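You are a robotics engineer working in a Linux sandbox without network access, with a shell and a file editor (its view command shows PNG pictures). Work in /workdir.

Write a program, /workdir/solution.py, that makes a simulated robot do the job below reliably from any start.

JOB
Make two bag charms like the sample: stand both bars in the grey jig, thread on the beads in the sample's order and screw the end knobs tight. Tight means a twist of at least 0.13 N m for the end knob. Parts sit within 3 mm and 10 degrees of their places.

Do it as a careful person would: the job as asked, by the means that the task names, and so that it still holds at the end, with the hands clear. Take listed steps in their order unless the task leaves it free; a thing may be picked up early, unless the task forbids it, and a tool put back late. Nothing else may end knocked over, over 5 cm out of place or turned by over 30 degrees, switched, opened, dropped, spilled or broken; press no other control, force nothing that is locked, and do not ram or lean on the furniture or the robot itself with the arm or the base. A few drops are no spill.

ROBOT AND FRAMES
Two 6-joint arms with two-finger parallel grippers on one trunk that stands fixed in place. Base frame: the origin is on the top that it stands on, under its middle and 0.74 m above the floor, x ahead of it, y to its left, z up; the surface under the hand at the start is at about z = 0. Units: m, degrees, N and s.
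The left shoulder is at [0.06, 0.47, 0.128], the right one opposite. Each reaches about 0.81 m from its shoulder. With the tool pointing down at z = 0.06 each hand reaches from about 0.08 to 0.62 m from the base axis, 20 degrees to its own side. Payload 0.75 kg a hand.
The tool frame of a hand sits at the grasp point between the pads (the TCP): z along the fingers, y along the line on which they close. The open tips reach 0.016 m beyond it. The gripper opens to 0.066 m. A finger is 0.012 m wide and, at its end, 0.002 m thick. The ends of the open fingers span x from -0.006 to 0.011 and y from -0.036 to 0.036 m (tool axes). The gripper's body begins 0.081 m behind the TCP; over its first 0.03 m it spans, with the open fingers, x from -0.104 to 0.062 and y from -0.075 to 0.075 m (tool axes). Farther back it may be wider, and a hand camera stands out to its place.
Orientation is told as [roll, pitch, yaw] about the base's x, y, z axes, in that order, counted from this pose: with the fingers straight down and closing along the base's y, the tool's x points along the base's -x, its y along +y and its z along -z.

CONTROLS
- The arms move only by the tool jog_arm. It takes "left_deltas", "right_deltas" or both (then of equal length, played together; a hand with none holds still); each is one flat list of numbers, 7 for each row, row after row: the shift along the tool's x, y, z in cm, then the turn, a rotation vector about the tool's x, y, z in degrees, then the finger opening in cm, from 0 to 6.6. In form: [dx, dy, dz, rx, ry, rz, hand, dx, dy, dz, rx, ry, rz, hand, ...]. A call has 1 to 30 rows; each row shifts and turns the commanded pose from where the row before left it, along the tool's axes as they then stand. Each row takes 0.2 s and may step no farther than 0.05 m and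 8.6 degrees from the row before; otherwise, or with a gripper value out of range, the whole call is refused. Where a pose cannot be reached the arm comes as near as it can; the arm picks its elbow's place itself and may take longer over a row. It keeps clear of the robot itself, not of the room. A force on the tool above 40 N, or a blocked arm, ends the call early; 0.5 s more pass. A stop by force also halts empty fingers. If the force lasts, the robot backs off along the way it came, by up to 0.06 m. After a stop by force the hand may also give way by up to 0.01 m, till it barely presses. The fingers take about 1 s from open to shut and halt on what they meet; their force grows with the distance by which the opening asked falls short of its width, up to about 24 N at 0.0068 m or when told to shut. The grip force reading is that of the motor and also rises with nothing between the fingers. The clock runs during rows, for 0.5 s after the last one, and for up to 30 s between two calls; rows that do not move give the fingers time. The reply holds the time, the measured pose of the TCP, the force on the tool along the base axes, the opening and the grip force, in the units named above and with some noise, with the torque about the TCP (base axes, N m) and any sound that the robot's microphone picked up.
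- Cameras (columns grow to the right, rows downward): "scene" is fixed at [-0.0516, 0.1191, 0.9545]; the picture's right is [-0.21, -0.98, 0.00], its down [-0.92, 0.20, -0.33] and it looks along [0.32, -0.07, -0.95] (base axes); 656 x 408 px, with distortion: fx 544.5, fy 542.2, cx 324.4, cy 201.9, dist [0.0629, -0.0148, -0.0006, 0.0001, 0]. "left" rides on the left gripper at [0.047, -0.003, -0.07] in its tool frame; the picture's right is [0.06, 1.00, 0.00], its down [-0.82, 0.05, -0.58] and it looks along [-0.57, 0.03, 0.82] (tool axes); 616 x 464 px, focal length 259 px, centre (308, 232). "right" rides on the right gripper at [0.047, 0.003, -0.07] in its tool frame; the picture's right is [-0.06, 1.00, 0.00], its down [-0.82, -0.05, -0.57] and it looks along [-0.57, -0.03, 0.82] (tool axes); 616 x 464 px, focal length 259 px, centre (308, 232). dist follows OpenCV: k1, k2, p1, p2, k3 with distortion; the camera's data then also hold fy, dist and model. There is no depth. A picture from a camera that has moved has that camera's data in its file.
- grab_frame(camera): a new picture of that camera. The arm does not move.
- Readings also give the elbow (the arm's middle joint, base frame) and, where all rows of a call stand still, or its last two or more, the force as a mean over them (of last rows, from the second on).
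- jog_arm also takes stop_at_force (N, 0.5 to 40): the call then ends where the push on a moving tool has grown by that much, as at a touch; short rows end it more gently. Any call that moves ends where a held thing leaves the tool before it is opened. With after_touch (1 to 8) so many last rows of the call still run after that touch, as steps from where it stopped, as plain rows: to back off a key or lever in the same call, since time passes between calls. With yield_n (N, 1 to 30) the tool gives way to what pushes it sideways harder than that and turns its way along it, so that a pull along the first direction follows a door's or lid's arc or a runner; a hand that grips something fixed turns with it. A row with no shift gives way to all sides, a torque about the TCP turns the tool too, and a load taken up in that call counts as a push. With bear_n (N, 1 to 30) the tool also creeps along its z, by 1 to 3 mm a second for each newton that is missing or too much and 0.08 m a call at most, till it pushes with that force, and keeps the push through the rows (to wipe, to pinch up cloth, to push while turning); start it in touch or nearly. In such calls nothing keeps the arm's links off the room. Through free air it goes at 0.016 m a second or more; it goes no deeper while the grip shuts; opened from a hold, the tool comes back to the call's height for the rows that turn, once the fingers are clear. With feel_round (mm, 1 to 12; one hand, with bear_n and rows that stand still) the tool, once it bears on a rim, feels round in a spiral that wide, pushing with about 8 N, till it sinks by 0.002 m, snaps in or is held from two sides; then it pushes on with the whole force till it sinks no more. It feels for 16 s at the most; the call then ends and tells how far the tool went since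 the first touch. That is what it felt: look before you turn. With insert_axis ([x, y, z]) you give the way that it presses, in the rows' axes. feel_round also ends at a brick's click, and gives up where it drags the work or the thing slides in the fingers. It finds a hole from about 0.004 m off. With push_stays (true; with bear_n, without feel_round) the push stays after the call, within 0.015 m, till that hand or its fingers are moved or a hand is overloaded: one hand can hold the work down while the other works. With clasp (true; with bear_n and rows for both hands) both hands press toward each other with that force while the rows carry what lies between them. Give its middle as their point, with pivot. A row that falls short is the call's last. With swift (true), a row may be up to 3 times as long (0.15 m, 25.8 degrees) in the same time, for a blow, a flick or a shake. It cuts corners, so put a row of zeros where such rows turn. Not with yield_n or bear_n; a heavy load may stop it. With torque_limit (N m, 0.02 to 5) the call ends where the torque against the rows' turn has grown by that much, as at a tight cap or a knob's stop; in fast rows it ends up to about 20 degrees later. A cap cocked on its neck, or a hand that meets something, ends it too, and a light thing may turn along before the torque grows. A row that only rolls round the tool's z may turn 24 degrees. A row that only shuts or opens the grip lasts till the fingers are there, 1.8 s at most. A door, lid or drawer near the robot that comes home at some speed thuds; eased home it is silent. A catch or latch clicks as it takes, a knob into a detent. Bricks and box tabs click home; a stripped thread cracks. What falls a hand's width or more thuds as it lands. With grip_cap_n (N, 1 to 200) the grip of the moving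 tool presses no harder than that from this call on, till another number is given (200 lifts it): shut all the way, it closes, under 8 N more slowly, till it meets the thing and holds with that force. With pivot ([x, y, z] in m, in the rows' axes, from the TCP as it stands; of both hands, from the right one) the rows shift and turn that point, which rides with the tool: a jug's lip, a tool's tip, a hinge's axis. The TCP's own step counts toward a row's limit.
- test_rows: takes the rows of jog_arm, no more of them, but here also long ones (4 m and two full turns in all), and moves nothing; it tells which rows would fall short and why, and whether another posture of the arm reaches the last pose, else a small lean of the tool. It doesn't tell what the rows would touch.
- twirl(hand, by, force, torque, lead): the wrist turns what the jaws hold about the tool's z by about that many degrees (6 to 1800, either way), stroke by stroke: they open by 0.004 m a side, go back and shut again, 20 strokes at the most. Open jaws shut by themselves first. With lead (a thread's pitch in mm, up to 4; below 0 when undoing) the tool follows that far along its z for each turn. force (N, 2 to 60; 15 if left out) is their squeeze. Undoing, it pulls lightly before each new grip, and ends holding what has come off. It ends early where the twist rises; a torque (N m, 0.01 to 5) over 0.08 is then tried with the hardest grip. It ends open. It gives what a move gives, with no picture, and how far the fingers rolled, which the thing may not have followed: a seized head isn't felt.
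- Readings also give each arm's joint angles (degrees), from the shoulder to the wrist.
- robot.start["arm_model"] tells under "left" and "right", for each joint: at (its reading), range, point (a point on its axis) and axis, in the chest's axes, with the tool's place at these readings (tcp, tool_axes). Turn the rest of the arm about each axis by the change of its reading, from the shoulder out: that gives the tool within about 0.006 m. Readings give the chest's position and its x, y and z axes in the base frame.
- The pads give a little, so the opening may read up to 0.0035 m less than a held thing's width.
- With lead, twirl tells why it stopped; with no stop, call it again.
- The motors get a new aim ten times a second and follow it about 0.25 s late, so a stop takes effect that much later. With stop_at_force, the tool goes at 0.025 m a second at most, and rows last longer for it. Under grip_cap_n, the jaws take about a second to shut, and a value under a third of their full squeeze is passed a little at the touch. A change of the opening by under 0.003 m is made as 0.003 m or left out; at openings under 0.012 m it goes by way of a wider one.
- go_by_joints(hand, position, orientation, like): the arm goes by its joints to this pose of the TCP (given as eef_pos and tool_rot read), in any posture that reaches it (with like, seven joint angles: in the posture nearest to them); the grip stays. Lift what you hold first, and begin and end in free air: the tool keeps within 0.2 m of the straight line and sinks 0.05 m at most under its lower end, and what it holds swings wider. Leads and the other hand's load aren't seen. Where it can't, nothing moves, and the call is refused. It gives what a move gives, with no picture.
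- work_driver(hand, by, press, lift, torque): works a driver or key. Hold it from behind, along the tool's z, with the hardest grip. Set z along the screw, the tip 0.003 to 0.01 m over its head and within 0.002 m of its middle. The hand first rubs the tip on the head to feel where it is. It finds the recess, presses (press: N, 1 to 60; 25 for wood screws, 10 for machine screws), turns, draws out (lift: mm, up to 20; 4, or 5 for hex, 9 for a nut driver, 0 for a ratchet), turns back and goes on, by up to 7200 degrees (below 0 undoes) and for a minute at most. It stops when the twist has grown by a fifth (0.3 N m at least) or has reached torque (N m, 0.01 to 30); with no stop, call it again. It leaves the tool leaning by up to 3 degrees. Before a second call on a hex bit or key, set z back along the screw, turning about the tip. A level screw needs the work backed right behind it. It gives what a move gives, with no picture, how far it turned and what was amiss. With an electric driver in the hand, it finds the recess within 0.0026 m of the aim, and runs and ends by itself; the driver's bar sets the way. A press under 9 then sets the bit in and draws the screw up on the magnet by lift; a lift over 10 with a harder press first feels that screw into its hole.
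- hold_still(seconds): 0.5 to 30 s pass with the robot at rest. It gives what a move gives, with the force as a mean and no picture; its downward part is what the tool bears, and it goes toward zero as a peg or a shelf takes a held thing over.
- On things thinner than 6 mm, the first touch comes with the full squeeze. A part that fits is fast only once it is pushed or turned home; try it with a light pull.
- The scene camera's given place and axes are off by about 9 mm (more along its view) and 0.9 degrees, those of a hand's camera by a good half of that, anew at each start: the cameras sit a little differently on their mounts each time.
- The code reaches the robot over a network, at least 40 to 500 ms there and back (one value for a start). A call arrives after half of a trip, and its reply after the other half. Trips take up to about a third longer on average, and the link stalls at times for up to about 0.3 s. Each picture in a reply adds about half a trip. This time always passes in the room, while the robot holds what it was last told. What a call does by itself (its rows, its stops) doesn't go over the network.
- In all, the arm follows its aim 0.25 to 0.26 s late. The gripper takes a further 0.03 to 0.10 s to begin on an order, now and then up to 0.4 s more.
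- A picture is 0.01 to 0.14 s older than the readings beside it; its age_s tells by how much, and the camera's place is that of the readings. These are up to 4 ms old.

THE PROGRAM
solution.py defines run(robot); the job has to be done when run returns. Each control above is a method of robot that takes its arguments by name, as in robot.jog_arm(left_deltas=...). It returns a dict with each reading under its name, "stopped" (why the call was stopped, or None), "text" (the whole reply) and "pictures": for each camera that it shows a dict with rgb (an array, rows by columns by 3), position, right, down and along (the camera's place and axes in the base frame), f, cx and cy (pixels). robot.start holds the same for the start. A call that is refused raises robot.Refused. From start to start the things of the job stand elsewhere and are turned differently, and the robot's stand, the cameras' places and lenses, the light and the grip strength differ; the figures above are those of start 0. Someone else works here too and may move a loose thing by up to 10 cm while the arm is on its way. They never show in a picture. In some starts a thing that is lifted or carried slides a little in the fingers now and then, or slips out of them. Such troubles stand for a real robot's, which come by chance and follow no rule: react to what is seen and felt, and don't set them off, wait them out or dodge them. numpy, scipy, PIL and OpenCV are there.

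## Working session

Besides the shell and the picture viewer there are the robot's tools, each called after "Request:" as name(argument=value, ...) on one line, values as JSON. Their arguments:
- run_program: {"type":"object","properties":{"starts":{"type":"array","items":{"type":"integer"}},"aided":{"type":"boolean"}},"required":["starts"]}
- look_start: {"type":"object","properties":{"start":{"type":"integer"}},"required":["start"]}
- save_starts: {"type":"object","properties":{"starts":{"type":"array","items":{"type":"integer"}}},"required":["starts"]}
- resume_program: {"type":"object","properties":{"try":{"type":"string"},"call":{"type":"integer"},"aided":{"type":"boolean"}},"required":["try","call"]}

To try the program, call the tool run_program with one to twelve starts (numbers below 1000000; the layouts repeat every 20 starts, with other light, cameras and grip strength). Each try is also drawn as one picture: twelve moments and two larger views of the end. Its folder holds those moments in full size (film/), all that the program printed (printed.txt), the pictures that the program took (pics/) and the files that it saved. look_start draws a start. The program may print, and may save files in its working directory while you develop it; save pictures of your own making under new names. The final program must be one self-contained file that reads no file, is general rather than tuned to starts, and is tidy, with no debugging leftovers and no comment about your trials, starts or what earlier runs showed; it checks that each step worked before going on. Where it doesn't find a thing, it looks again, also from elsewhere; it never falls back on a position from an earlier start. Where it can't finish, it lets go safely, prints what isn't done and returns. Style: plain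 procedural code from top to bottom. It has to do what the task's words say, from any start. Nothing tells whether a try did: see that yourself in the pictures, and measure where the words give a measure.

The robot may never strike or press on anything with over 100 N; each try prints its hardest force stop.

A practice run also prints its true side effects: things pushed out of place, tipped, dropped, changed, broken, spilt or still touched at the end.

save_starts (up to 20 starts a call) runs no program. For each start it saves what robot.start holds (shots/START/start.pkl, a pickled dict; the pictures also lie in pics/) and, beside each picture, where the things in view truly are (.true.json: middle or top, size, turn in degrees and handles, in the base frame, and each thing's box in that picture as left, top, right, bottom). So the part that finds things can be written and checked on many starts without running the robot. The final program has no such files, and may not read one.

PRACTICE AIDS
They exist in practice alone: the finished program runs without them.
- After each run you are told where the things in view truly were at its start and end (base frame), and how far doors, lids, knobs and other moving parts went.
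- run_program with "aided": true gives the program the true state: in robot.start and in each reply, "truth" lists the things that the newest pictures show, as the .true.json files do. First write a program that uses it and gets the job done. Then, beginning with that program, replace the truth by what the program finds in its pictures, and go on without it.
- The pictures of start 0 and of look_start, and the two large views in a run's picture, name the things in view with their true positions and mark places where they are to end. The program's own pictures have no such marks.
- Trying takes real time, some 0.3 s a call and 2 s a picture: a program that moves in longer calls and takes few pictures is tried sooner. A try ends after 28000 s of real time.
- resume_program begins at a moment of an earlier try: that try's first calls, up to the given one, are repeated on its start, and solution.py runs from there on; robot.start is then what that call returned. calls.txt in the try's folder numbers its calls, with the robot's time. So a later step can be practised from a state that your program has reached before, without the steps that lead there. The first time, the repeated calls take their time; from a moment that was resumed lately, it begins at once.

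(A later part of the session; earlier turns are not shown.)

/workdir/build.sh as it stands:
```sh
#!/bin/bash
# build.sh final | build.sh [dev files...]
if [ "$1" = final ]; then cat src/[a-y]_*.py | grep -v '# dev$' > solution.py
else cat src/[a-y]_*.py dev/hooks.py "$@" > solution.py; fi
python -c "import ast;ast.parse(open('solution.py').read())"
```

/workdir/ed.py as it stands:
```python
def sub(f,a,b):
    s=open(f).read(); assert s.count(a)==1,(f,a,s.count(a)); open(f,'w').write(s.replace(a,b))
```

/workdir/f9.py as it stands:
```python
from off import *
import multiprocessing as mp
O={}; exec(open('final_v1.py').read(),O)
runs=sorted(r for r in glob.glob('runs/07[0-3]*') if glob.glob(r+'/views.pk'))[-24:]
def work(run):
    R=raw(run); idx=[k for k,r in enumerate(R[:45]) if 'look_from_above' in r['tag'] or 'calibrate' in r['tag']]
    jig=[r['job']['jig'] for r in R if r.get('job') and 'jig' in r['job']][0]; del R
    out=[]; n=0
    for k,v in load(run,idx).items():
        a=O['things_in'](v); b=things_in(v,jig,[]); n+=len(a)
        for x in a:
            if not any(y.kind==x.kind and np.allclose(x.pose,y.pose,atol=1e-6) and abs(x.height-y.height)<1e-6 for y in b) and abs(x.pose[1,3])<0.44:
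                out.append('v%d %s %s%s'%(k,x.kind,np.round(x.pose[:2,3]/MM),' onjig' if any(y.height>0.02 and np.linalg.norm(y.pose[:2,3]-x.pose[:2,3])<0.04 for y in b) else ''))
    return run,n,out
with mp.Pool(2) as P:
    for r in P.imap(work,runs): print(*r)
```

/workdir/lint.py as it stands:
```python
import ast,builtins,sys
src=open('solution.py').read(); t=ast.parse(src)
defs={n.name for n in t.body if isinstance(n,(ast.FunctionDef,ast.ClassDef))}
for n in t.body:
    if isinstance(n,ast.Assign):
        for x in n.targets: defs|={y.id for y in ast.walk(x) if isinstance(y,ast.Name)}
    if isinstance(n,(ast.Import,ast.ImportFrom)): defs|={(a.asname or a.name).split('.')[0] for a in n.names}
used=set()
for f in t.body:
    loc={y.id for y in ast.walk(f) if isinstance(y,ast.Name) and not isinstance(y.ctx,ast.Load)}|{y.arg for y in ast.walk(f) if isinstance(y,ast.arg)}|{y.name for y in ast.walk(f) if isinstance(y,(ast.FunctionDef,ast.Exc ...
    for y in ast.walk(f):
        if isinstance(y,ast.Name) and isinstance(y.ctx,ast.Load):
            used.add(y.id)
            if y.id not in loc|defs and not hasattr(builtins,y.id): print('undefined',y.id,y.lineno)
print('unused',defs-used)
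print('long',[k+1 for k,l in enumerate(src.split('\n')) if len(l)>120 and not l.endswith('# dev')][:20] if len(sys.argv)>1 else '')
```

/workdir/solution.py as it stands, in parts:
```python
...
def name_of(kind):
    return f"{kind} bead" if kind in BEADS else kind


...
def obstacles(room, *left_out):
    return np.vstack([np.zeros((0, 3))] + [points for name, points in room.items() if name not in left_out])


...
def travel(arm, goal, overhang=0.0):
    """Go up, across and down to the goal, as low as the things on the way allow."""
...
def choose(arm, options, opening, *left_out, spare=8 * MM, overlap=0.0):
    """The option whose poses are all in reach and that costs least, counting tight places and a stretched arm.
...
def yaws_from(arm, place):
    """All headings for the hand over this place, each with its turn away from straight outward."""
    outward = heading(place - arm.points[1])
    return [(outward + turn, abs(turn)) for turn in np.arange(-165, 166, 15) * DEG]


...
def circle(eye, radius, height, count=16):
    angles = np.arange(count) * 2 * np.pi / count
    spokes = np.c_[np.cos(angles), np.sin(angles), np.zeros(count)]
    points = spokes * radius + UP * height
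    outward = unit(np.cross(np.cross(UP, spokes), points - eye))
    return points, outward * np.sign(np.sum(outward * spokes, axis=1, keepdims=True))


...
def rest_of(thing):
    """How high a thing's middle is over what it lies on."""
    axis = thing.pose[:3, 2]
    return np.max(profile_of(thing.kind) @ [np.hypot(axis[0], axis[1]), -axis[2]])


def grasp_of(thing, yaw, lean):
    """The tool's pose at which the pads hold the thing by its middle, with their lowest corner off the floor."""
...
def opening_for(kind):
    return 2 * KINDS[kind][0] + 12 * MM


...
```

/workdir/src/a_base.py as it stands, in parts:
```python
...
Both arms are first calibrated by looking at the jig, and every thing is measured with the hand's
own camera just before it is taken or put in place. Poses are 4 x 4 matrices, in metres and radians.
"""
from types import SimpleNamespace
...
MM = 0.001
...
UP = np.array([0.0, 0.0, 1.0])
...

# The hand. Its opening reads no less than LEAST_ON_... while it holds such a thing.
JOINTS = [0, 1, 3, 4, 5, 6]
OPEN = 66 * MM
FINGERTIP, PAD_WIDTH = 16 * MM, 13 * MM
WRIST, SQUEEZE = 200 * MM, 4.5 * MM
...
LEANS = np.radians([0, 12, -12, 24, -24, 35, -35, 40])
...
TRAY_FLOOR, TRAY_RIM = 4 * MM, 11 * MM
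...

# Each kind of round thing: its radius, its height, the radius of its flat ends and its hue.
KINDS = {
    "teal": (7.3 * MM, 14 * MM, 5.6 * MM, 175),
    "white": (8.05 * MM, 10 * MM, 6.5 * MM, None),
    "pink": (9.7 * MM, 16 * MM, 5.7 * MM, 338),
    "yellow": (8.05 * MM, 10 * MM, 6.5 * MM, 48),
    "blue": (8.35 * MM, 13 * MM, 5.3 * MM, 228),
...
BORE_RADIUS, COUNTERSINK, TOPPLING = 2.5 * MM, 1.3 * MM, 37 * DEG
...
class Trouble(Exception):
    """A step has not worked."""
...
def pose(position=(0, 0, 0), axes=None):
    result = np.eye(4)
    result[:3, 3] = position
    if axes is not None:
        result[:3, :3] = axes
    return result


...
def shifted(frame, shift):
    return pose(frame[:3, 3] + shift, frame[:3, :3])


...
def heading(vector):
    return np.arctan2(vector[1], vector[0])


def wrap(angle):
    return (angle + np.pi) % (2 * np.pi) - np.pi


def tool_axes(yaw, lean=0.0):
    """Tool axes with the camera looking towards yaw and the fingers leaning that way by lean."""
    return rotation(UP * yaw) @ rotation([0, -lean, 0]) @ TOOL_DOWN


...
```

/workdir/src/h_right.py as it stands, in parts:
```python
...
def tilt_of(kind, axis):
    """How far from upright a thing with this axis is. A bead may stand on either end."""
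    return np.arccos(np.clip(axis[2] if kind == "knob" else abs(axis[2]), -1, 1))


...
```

```bash
cd /workdir; sed -i "s#glob.glob('runs/07\[0-3\]\*') if glob.glob(r+'/views.pk'))\[-24:\]#glob.glob('runs/0[3-6]*') if glob.glob(r+'/views.pk'))#" f9.py; sed -i "s#    R=raw(run); idx#    R=raw(run)\n    if not any(r.get('job') and 'jig' in r['job'] for r in R): return run,0,[]\n    idx#" f9.py; time python f9.py | awk '$2>0' | cut -c1-200; cat src/h_right.py
```

```text
runs/032_start1 144 ['v39 knob [357. -74.] onjig', 'v39 knob [281. -72.] onjig']
runs/032_start2 136 []
runs/032_start4 181 []
runs/032_start5 153 []
runs/032_start6 169 []
runs/032_start7 153 []
runs/034_start25 159 []
runs/034_start28 111 ['v17 white [-68. -18.]']
runs/034_start29 202 []
runs/034_start30 147 []
runs/034_start31 118 ['v23 white [-10. -54.]']
runs/034_start32 107 []
runs/034_start33 199 ['v43 knob [269. -30.] onjig']
runs/034_start34 86 []
runs/037_start28 114 []
runs/037_start32 118 []
runs/037_start33 198 []
runs/037_start34 86 []
runs/038_start32 118 []
runs/038_start34 86 []
runs/038_start35 180 ['v22 white [-87.  27.]']
runs/038_start36 184 ['v3 white [-78. -20.]', 'v21 white [-29. -11.]', 'v26 white [185. 140.]']
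runs/039_start37 109 []
runs/039_start38 121 []
runs/039_start39 162 []
runs/039_start40 123 []
runs/039_start41 126 []
runs/039_start42 139 []
runs/039_start43 107 []
runs/039_start44 193 ['v22 white [-28. -14.]']
runs/049_start45 155 []
runs/049_start46 166 []
runs/049_start47 152 ['v4 white [-40.   5.]']
runs/049_start48 153 []
runs/049_start49 191 []
runs/049_start50 143 []
runs/049_start51 130 ['v23 white [ -9. -55.]', 'v23 white [-47. -13.]']
runs/049_start52 102 ['v20 white [-54.  32.]']
runs/049_start53 188 []
runs/049_start54 94 ['v18 white [-32.   7.]']
runs/049_start55 197 []
runs/049_start56 189 ['v22 white [-14. -77.]']
runs/054_start42 79 []
runs/054_start47 83 []
runs/054_start49 118 []
runs/054_start51 90 []
runs/054_start53 108 []
runs/054_start58 66 []
runs/055_start45 157 []
runs/055_start47 152 []
runs/055_start51 127 ['v23 white [-10. -56.]']
runs/055_start53 188 []
runs/055_start54 94 []
runs/055_start56 192 ['v22 white [-15. -77.]']
runs/055_start57 95 []
runs/055_start58 120 []
runs/055_start59 139 []
runs/055_start60 119 ['v1 white [-29. -13.]']
runs/055_start61 142 ['v40 knob [358. -80.] onjig', 'v40 knob [282. -77.] onjig']
runs/055_start62 125 []
runs/056_start47 152 []
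runs/056_start51 124 []
runs/056_start58 119 []
runs/056_start62 129 []
runs/056_start63 118 []
runs/056_start64 187 ['v3 white [-73.  25.]']
runs/056_start65 154 []
runs/056_start66 164 []
runs/056_start67 150 []
runs/056_start68 150 ['v2 white [-47. -26.]']
runs/056_start69 180 []
runs/056_start70 122 ['v18 white [-32.  22.]']
runs/057_start64 188 ['v3 white [-73.  26.]']
runs/057_start71 121 []
runs/057_start72 122 []
runs/057_start73 174 []
runs/057_start74 88 ['v4 white [-44.  27.]', 'v22 white [-73. -74.]']
runs/057_start75 173 ['v6 white [-39.  24.]']
runs/057_start76 181 ['v21 white [-34. -11.]']
runs/057_start77 107 []
runs/057_start78 130 []
runs/057_start79 131 ['v3 white [-32. -15.]']
runs/057_start80 141 []
runs/057_start81 136 []


# ---------------------------------------------------------------- setting a fallen part upright

def close_views(arm, place):
    """Pictures of this place from above and from the sides, as far as the hand can get there."""
    arm.grip, outward, views = 40 * MM, heading(place - arm.points[1]), []
    for side, slant in np.radians([[-120, 40], [-40, 40], [0, 15], [40, 40], [120, 40]]):
        options = []
        for turn in np.radians([0, 20, -20]):
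            for below in np.radians([15, 30]):
                axes, sight = tool_axes(outward + side + turn, slant - below), [-np.sin(below), 0, np.cos(below)]
                options += [SimpleNamespace(cost=3 * abs(turn) + 6 * below + 50 * distance,
                                            poses=[camera_on(arm, place, axes, distance, sight)])
                            for distance in (0.125, 0.15, 0.18)]
        option = choose(arm, options, arm.grip + 10 * MM)
        if option is not None:
            travel(arm, option.poses[0])
            views.append(look(arm))
    return views


def match_attitude(view, kind, frame):
    """How well a thing that lies like this near here explains the picture's edges and dark bore, and its place."""
    profile, eye = profile_of(kind), apply(inverse(frame), view.camera[:3, 3])
    shifts = grid(view.camera[:3, 0], 10 * MM, view.camera[:3, 1], 10 * MM)
    scores = edge_scores(view, lambda eye: round_outline(eye, profile), frame, shifts)
    if kind != "knob" or eye[2] < 0:
        face = np.sign(eye[2]) * (profile[-1, 1] - COUNTERSINK / 2)
        rings = [apply(frame, circle(eye, radius, face, 8)[0]) + shifts[:, None] for radius in (1 * MM, 4.3 * MM)]
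        bore, rim = (sample(view.rgb, project(view, ring)).max(axis=2).mean(axis=1) for ring in rings)
        scores += 0.5 * abs(unit(eye)[2]) * ((rim - bore) / (rim + bore + 0.05) - 0.15)
    return scores.max(), frame[:3, 3] + shifts[scores.argmax()]


def measure_attitude(views, thing):
    """The pose of a thing that may lie any way up, found by trying all ways, or None if the pictures do not show it."""
    frames = [pose(thing.pose[:3, 3], rotation(UP * toward) @ rotation([0, tilt, 0]))
              for tilt in np.radians([0, *range(30, 181 if thing.kind == "knob" else 91, 15)])
              for toward in np.linspace(0, 2 * np.pi, 1 + int(24 * np.sin(tilt)), endpoint=False)]
    matches = [[match_attitude(view, thing.kind, frame) for view in views] for frame in frames]
    best = np.argmax([sum(score for score, _ in row) for row in matches])
    scores, places = zip(*matches[best])
    patch = grid(np.eye(3)[0], 4 * MM, np.eye(3)[1], 4 * MM)
    colours = np.vstack([sample(view.rgb, project(view, place + patch)) for view, place in zip(views, places)])
    say('ATTITUDE', thing.kind, crossing(list(map(sight_to, views, places)), thing.height) / MM, 'tilt %.0f to %.0f' % (np.arccos(frames[best][2, 2]) / DEG, heading(frames[best][:3, 2]) / DEG), np.array(scores), kind_of(colours, 41), truth_of(views[0], thing))  # dev
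    if np.median(scores) < 0.63 or kind_of(colours, 41) != thing.kind:
        return None
    return pose(crossing(list(map(sight_to, views, places)), thing.height), frames[best][:3, :3])


def ledges_near(views, place):
    """Points on the straight edges, such as the tray's rim, that the steepest picture shows round a thing's place.

    An edge that seems to run through the thing lies lower than was assumed, and is moved back.
    """
    view = min(views, key=lambda view: unit(place - view.camera[:3, 3])[2])
    plain = cv2.erode(np.uint8(~coloured(view.rgb) * view.free), np.ones((5, 5), np.uint8))
    edges = cv2.Canny(np.uint8(np.clip(100 * np.log(view.grey + 0.1) + 200, 0, 255)), 35, 70) * plain
    lines = cv2.HoughLinesP(edges, 1, DEG, 20, minLineLength=35, maxLineGap=6)
    if lines is None:
        return np.zeros((0, 3))
    ends = on_level(view, lines.reshape(-1, 2, 2), TRAY_RIM)
    points = np.linspace(ends[:, 0], ends[:, 1], 40).reshape(-1, 3)
    gaps = np.linalg.norm((points - place)[:, :2], axis=1)
    back = unit((points[gaps.argmin()] - place) * [1, 1, 0]) * max(0.0, 11 * MM - gaps.min())
    return points[gaps < 70 * MM] + back


def tilt_of(kind, axis):
    """How far from upright a thing with this axis is. A bead may stand on either end."""
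    return np.arccos(np.clip(axis[2] if kind == "knob" else abs(axis[2]), -1, 1))


def turning_plan(arm, thing):
    """The best way to take a tilted thing so that leaning the hand the other way rights it, or None."""
    options = []
    for yaw in heading(thing.pose[:3, 2]) + np.arange(0, 360, 15) * DEG:
        for lean in LEANS:
            grasp, axis = grasp_of(thing, yaw, lean), tool_axes(yaw, lean).T @ thing.pose[:3, 2]
            left = min(tilt_of(thing.kind, tool_axes(0, other) @ axis) for other in LEANS)
            options.append(SimpleNamespace(cost=8 * left + 8 * abs(axis[1]) + abs(lean), axis=axis, arm=arm, thing=thing,
                                           poses=[grasp, shifted(grasp, UP * 0.04)], yaw=yaw, lean=lean))
    return choose(arm, options, opening_for(thing.kind), id(thing), overlap=SQUEEZE)


def set_down(job, plan):
    """Set the held thing down as upright as can be, where it lay or on freer ground beside it.

    If it will topple again, it is aimed at the shoulder, which is best for the next grip.
    """
    arm, thing = plan.arm, plan.thing
    floor = thing.pose[:3, 3] - UP * rest_of(thing)
    inward = heading(arm.points[1] - floor)
    points = obstacles(job.room)
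    points = points[points[:, 2] > floor[2] + 4 * MM, :2]
    aside = circle(UP, 22 * MM, 0, 8)[0] if floor[2] < TRAY_RIM else np.zeros((0, 3))
    options = []
    for spot in [floor, *(floor + aside)]:
        crowding = max(0.0, 28 * MM - np.linalg.norm(points - spot[:2], axis=1).min()) / (5 * MM)
        upright = SimpleNamespace(kind=thing.kind, pose=pose(spot + UP * KINDS[thing.kind][1] / 2))
        for lean in LEANS:
            for yaw, _ in yaws_from(arm, spot):
                goal, axis = grasp_of(upright, yaw, lean), tool_axes(yaw, lean) @ plan.axis
                tilt = tilt_of(thing.kind, axis)
                cost = 8 * tilt if tilt < TOPPLING else 8 + tilt + 2 * abs(wrap(heading(axis) - inward))
                cost += crowding + 20 * np.linalg.norm(spot - floor) + 0.3 * abs(wrap(yaw - plan.yaw))
                options.append(SimpleNamespace(cost=cost, place=upright.pose, poses=[goal, shifted(goal, UP * 0.04)]))
                options[-1].yaw, options[-1].lean = yaw, lean  # dev
    put = choose(arm, options, opening_for(thing.kind), overlap=SQUEEZE)
    if put is None:
        raise Trouble(f"there is no room to set a {name_of(thing.kind)} down")
    travel(arm, put.poses[1], 5 * MM)
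    step_through(arm, lambda rise: shifted(put.poses[0], UP * rise), np.array([16, 7, 2, 0]) * MM)
    rep(arm, put.poses[0], 'SET DOWN %s' % (put.place[:3, 3] / MM))  # dev
    relax(arm)
    set_grip(arm, opening_for(thing.kind))
    lift(arm, 40 * MM)
    thing.pose, thing.height = put.place, put.place[2, 3]


def set_upright(job, arm, thing):
    """Look closely at a thing that may have fallen, and turn it until it stands. Tells whether it does."""
    for _ in range(5):
        views = close_views(arm, thing.pose[:3, 3])
        found = measure_attitude(views, thing) if len(views) > 1 else None
        if found is None:
            return False
        thing.pose, thing.height, job.ledges = found, found[2, 3], ledges_near(views, found[:3, 3])
        for view in views:
            note_things(job, view)
        job.loose = [thing] + [other for other in job.loose if apart(other.pose[:3, 3], [thing], 10 * MM)]
        update_room(job)
        if tilt_of(thing.kind, found[:3, 2]) < DEG:
            thing.pose = pose(found[:3, 3])
            return True
        plan = turning_plan(arm, thing)
        if plan is None or pick_up(job, plan) is None:
            return False
        set_down(job, plan)
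    return False


# ---------------------------------------------------------------- fetching

def fetch(job, k, kind):
    """Take a thing of this kind with an arm that can bring it to this bar. Gives its pose in the tool's frame."""
    arms = [job.right, job.left] if kind == "knob" else [job.left, job.right]
    near, given_up = np.array([0.28, arms[0].side * 0.2, 0]), []

    def best_plan():
        things = [thing for thing in job.loose if thing.kind == kind and apart(thing.pose[:3, 3], given_up, 10 * MM)]
        for arm in arms if things else []:
            leans = leans_at_bar(job, arm, k, kind)
            plan = cheapest(grasp_plan(arm, thing, leans, SQUEEZE * (kind in job.astray)) for thing in things)
            if plan is not None:
                return plan
        return None

    def plan_after(view):
        note_things(job, view)
        return best_plan()

    plan = best_plan()
    for _ in range(6):
        for arm in arms:
            if plan is None:
                bring_out(job, arm)
                arm.grip = OPEN
                plan = search(arm, plan_after, near)
        if plan is None:
            raise Trouble(f"no {name_of(kind)} is to be seen within reach")
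        arm, thing = bring_out(job, plan.arm), plan.thing
        if kind in job.astray:
            upright = set_upright(job, arm, thing)
            plan = grasp_plan(arm, thing, leans_at_bar(job, arm, k, kind), SQUEEZE) if upright else None
            given_up += [thing] if plan is None else []
        held = None if plan is None else pick_up(job, plan)
        if held is not None:
            return held
        say('NOT PICKED', kind)  # dev
        forget(job, thing)
        near, plan = thing.pose[:3, 3], None
    raise Trouble(f"a {name_of(kind)} cannot be picked up")
real	1m56.562s
user	3m35.726s
sys	0m7.328s
```

```bash
cd /workdir; python - <<'E'
from ed import sub
s=open('src/h_right.py').read()
a=s[s.index('def set_down('):s.index("    travel(arm, put.poses[1], 5 * MM)")]
sub('src/h_right.py',a,'''def setting_plan(arm, turning):
    """The best way to set the held thing down upright, where it lay or on freer ground beside it, or None.

    If it will topple again, its top is aimed at the shoulder, which is best for the next grip.
    """
    kind, floor = turning.thing.kind, turning.thing.pose[:3, 3] - UP * rest_of(turning.thing)
    inward = heading(arm.points[1] - floor)
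    points = obstacles(arm.room)
    points = points[points[:, 2] > floor[2] + 4 * MM, :2]
    aside = circle(UP, 22 * MM, 0, 8)[0] if floor[2] < TRAY_RIM else np.zeros((0, 3))
    options = []
    for spot in [floor, *(floor + aside)]:
        crowding = max(0.0, 28 * MM - np.linalg.norm(points - spot[:2], axis=1).min()) / (5 * MM)
        upright = SimpleNamespace(kind=kind, pose=pose(spot + UP * KINDS[kind][1] / 2))
        for lean in LEANS:
            for yaw, _ in yaws_from(arm, spot):
                goal, axis = grasp_of(upright, yaw, lean), tool_axes(yaw, lean) @ turning.axis
                tilt = tilt_of(kind, axis)
                cost = 8 * tilt if tilt < TOPPLING else 8 + tilt + 2 * abs(wrap(heading(axis) - inward))
                cost += crowding + 20 * np.linalg.norm(spot - floor) + 0.3 * abs(wrap(yaw - turning.yaw))
                options.append(SimpleNamespace(cost=cost, place=upright.pose, poses=[goal, shifted(goal, UP * 0.04)]))
                options[-1].yaw, options[-1].lean = yaw, lean  # dev
    return choose(arm, options, opening_for(kind), overlap=SQUEEZE)


def set_down(arm, turning):
    thing, put = turning.thing, setting_plan(arm, turning)
    if put is None:
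        raise Trouble(f"there is no room to set a {name_of(thing.kind)} down")
''')
sub('src/h_right.py','        set_down(job, plan)\n','        set_down(arm, plan)\n')
sub('src/h_right.py','''            options.append(SimpleNamespace(cost=8 * left + 8 * abs(axis[1]) + abs(lean), axis=axis, arm=arm, thing=thing,
                                           poses=[grasp, shifted(grasp, UP * 0.04)], yaw=yaw, lean=lean))
''','''            options.append(SimpleNamespace(cost=8 * left + 8 * abs(axis[1]) + abs(lean),
                                           poses=[grasp, shifted(grasp, UP * 0.04)],
                                           arm=arm, thing=thing, yaw=yaw, lean=lean, axis=axis))
''')
sub('src/h_right.py','''    """The pose of a thing that may lie any way up, found by trying all ways, or None if the pictures do not show it."""''','''    """The pose of a thing that may lie any way up, found by trying all ways. None if the pictures do not show it."""''')
sub('src/h_right.py','''    """How well a thing that lies like this near here explains the picture's edges and dark bore, and its place."""''','''    """How well a thing that lies like this matches the picture, by its outline and its dark bore, and at what place."""''')
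sub('src/a_base.py','''# The hand. Its opening reads no less than LEAST_ON_... while it holds such a thing.
''','''# The hand. Its opening reads no less than LEAST_ON_... while it holds such a thing.
# To get at a fallen part, the boxes round it may overlap other things by SQUEEZE.
''')
sub('src/a_base.py','''# Each kind of round thing: its radius, its height, the radius of its flat ends and its hue.
''','''# Each kind of round thing: its radius, its height, the radius of its flat ends and its hue.
# Let go at a tilt of less than TOPPLING, it comes to stand on its end.
''')
sub('src/a_base.py','''own camera just before it is taken or put in place. Poses are 4 x 4 matrices, in metres and radians.
''','''own camera just before it is taken or put in place. A bead or knob that falls is sought and set upright.
Poses are 4 x 4 matrices, in metres and radians.
''')
E
./build.sh final && python lint.py 1; awk 'length>120' solution.py; wc -l solution.py; cp solution.py final_v2.py
```

```text
unused {'run'}
long []
1977 solution.py
```

```bash
cd /workdir && ls && cmp solution.py final_v2.py && cat build.sh && cat dev/p.py && cat dev/e34.py
```

```text
att.py
att2.py
build.sh
crop.py
dbg.py
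depths.py
dev
ed.py
ev.py
exp1.py
exp2.py
exp3.py
exp4.py
exp5.py
exp6.py
f1.py
f2.py
f3.py
f4.py
f5.py
f6.py
f7.py
f8.py
f9.py
final_v1.py
final_v2.py
lib0.py
lib1.py
lint.py
mk.py
mont.py
off.py
p1.py
p2.py
pics
plot.py
pnp0.py
runs
shots
sol_038.py
solution.py
solution_015.py
src
src_bak1
src_bak2
src_bak3
src_bak4
src_bak5
src_bak6
src_bak7
src_bak8
start0
stray.py
strokes.py
sub.py
t1.py
t2.py
t20.py
t21.py
t22.py
t23.py
t24.py
t25.py
t26.py
t27.py
t28.py
t29.py
t3.py
t30.py
t31.py
t32.py
t33.py
t34.py
t35.py
t36.py
t37.py
t38.py
t39.py
t4.py
t40.py
t41.py
t42.py
t43.py
t44.py
t45.py
t46.py
t47.py
t48.py
t49.py
t5.py
t50.py
t51.py
t52.py
t53.py
t54.py
t55.py
t56.py
t57.py
t58.py
t59.py
t6.py
t60.py
t61.py
t62.py
t63.py
t7.py
t8.py
t9.py
v
vis0.py
#!/bin/bash
# build.sh final | build.sh [dev files...]
if [ "$1" = final ]; then cat src/[a-y]_*.py | grep -v '# dev$' > solution.py
else cat src/[a-y]_*.py dev/hooks.py "$@" > solution.py; fi
python -c "import ast;ast.parse(open('solution.py').read())"
RUN, VIEW = '079_start86', 71
ARM, LOOSE = 'left', [('blue', [250, -23, 7])]
def run(robot):
    robot = Proxy(robot)
    job = restore(robot, RUN, VIEW)
    for a in (job.left, job.right): a.lead = np.zeros(6); a.holding = None
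    job.loose = [SimpleNamespace(kind=kind, pose=pose(np.array(p) * MM), height=p[2] * MM) for kind, p in LOOSE]; job.astray = [LOOSE[0][0]] * 2; update_room(job)
    job.left.grip = job.right.grip = OPEN
    thing = job.loose[0]
    for _ in range(2):
        try:
            ok = set_upright(job, bring_out(job, getattr(job, ARM)), thing); print(ok, thing.pose[:3, 3] / MM)
            if ok: break
        except Trouble as t: print('FAILED', t); clear_hand(job.working)
    for l in DEV.log:
        if any(w in l for w in ('ATTITUDE', 'SET DOWN')) or ('chose' in l and 'yaw' in l): print(l[:150])
```

```bash
cd /workdir && ./build.sh dev/p.py dev/e34.py
```

```text
(no output)
```

Request:
resume_program(try="079_start86", call=323)

```text
start 86: the program ran to its end; ended at 656 s after 118 calls; force stops 0; side effects: none; picture: runs/085_start86/film.png
truly, at the start (base frame, m): beading jig middle [0.2, -0.014, 0.012], turned 117.0 degrees; charm bar middle [0.166, -0.137, 0.055], turned -99.0 degrees; teal bead middle [0.436, 0.14, 0.011], turned 76.0 degrees; white bead middle [0.416, 0.056, 0.009], turned 76.0 degrees; pink bead middle [0.346, 0.162, 0.012], turned 76.0 degrees; yellow bead middle [0.326, 0.078, 0.009], turned 76.0 degrees; blue bead middle [0.336, 0.12, 0.011], turned 76.0 degrees; charm bar middle [0.158, -0.186, 0.055], turned -99.0 degrees; teal bead middle [0.401, 0.192, 0.011], turned 76.0 degrees; white bead middle [0.381, 0.109, 0.009], turned 76.0 degrees; pink bead middle [0.371, 0.067, 0.012], turned 76.0 degrees; yellow bead middle [0.357, 0.203, 0.009], turned 76.0 degrees; blue bead middle [0.426, 0.098, 0.011], turned 76.0 degrees; end knob middle [0.39, -0.151, 0.008], turned 60.0 degrees; end knob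 middle [0.287, -0.186, 0.008], turned -125.0 degrees; sample charm middle [0.476, -0.06, 0.075], turned -52.0 degrees
truly, at the end (base frame, m): beading jig middle [0.2, -0.014, 0.012], turned 117.0 degrees; charm bar middle [0.184, 0.017, 0.057], turned -63.0 degrees; teal bead middle [0.24, -0.127, 0.008], turned -11.0 degrees; white bead middle [0.412, 0.056, 0.009], turned 79.0 degrees; pink bead middle [0.433, 0.19, 0.014], turned 150.0 degrees; blue bead middle [0.306, -0.036, 0.007], turned 139.0 degrees; charm bar middle [0.216, -0.045, 0.057], turned -63.0 degrees; teal bead middle [0.233, 0.086, 0.007], turned 93.0 degrees; white bead middle [0.247, 0.047, 0.005], turned 108.0 degrees; pink bead middle [0.376, 0.067, 0.012], turned 53.0 degrees; blue bead middle [0.454, 0.163, 0.011], turned -150.0 degrees; end knob middle [0.327, 0.032, 0.008], turned 102.0 degrees; end knob middle [0.222, -0.059, 0.032], turned -107.0 degrees; bar holder middle [0.162, -0.162, 0.011], turned -98.0 degrees; sample charm middle [0.476, -0.06, 0.075], turned -52.0 degrees; bead tray middle [0.386, 0.13, 0.006], turned -104.0 degrees
True [310.81 -42.24   5.33]
[8 437s v2] ATTITUDE blue [250.56 -23.07   6.92] tilt 75 to -120 [0.78 0.77 0.75] blue 
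[8 437s v2]   chose cost 18.61 room -3 {'yaw': 210, 'lean': 40}
[18 452s v6]   chose cost 12.06 room 6 {'yaw': 68, 'lean': -24}
[24 466s v6] SET DOWN [273.02 -23.32   7.21] miss out/side/up [-0.39 -1.1   2.03] rot [0.3 0.3 0.3] Fz -3.5 w 15.5
[36 491s v10] ATTITUDE blue [273.66 -26.87   7.94] tilt 60 to -69 [0.85 0.85 0.83 0.83] blue 
[36 491s v10]   chose cost 15.89 room 9 {'yaw': 216, 'lean': 24}
[46 509s v14]   chose cost 10.92 room 11 {'yaw': 54, 'lean': -24}
[52 523s v14] SET DOWN [289.22 -42.43   5.92] miss out/side/up [-0.6  -0.73  0.27] rot [0.2 0.1 0.2] Fz 4.2 w 12.5
[64 548s v18] ATTITUDE blue [285.   -46.56   8.15] tilt 75 to -45 [0.94 0.81 0.87 0.92] blue 
[64 548s v18]   chose cost 15.31 room 11 {'yaw': 195, 'lean': 24}
[75 567s v22]   chose cost 11.03 room 13 {'yaw': 26, 'lean': -12}
[81 580s v22] SET DOWN [307.64 -46.39   6.68] miss out/side/up [-1.09 -0.1   0.55] rot [ 0.4  0.2 -0.2] Fz -3.1 w 15.5
[91 603s v25] ATTITUDE blue [306.32 -47.18   7.72] tilt 60 to 137 [0.85 0.96 1.04] blue 
[91 603s v25]   chose cost 8.23 room 4 {'yaw': 332, 'lean': 0}
[101 617s v29]   chose cost 4.66 room 11 {'yaw': 85, 'lean': -35}
[106 627s v29] SET DOWN [305.41 -46.11   7.71] miss out/side/up [-0.98 -1.29  1.06] rot [0.4 0.4 0.2] Fz 2.9 w 15.5
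[118 656s v33] ATTITUDE blue [310.81 -42.24   5.33] tilt 0 to 0 [1.06 1.03 0.85 0.81] blue
```

```bash
cd /workdir && ./build.sh final && cmp solution.py final_v2.py && python lint.py 1
```

```text
unused {'run'}
long []
```

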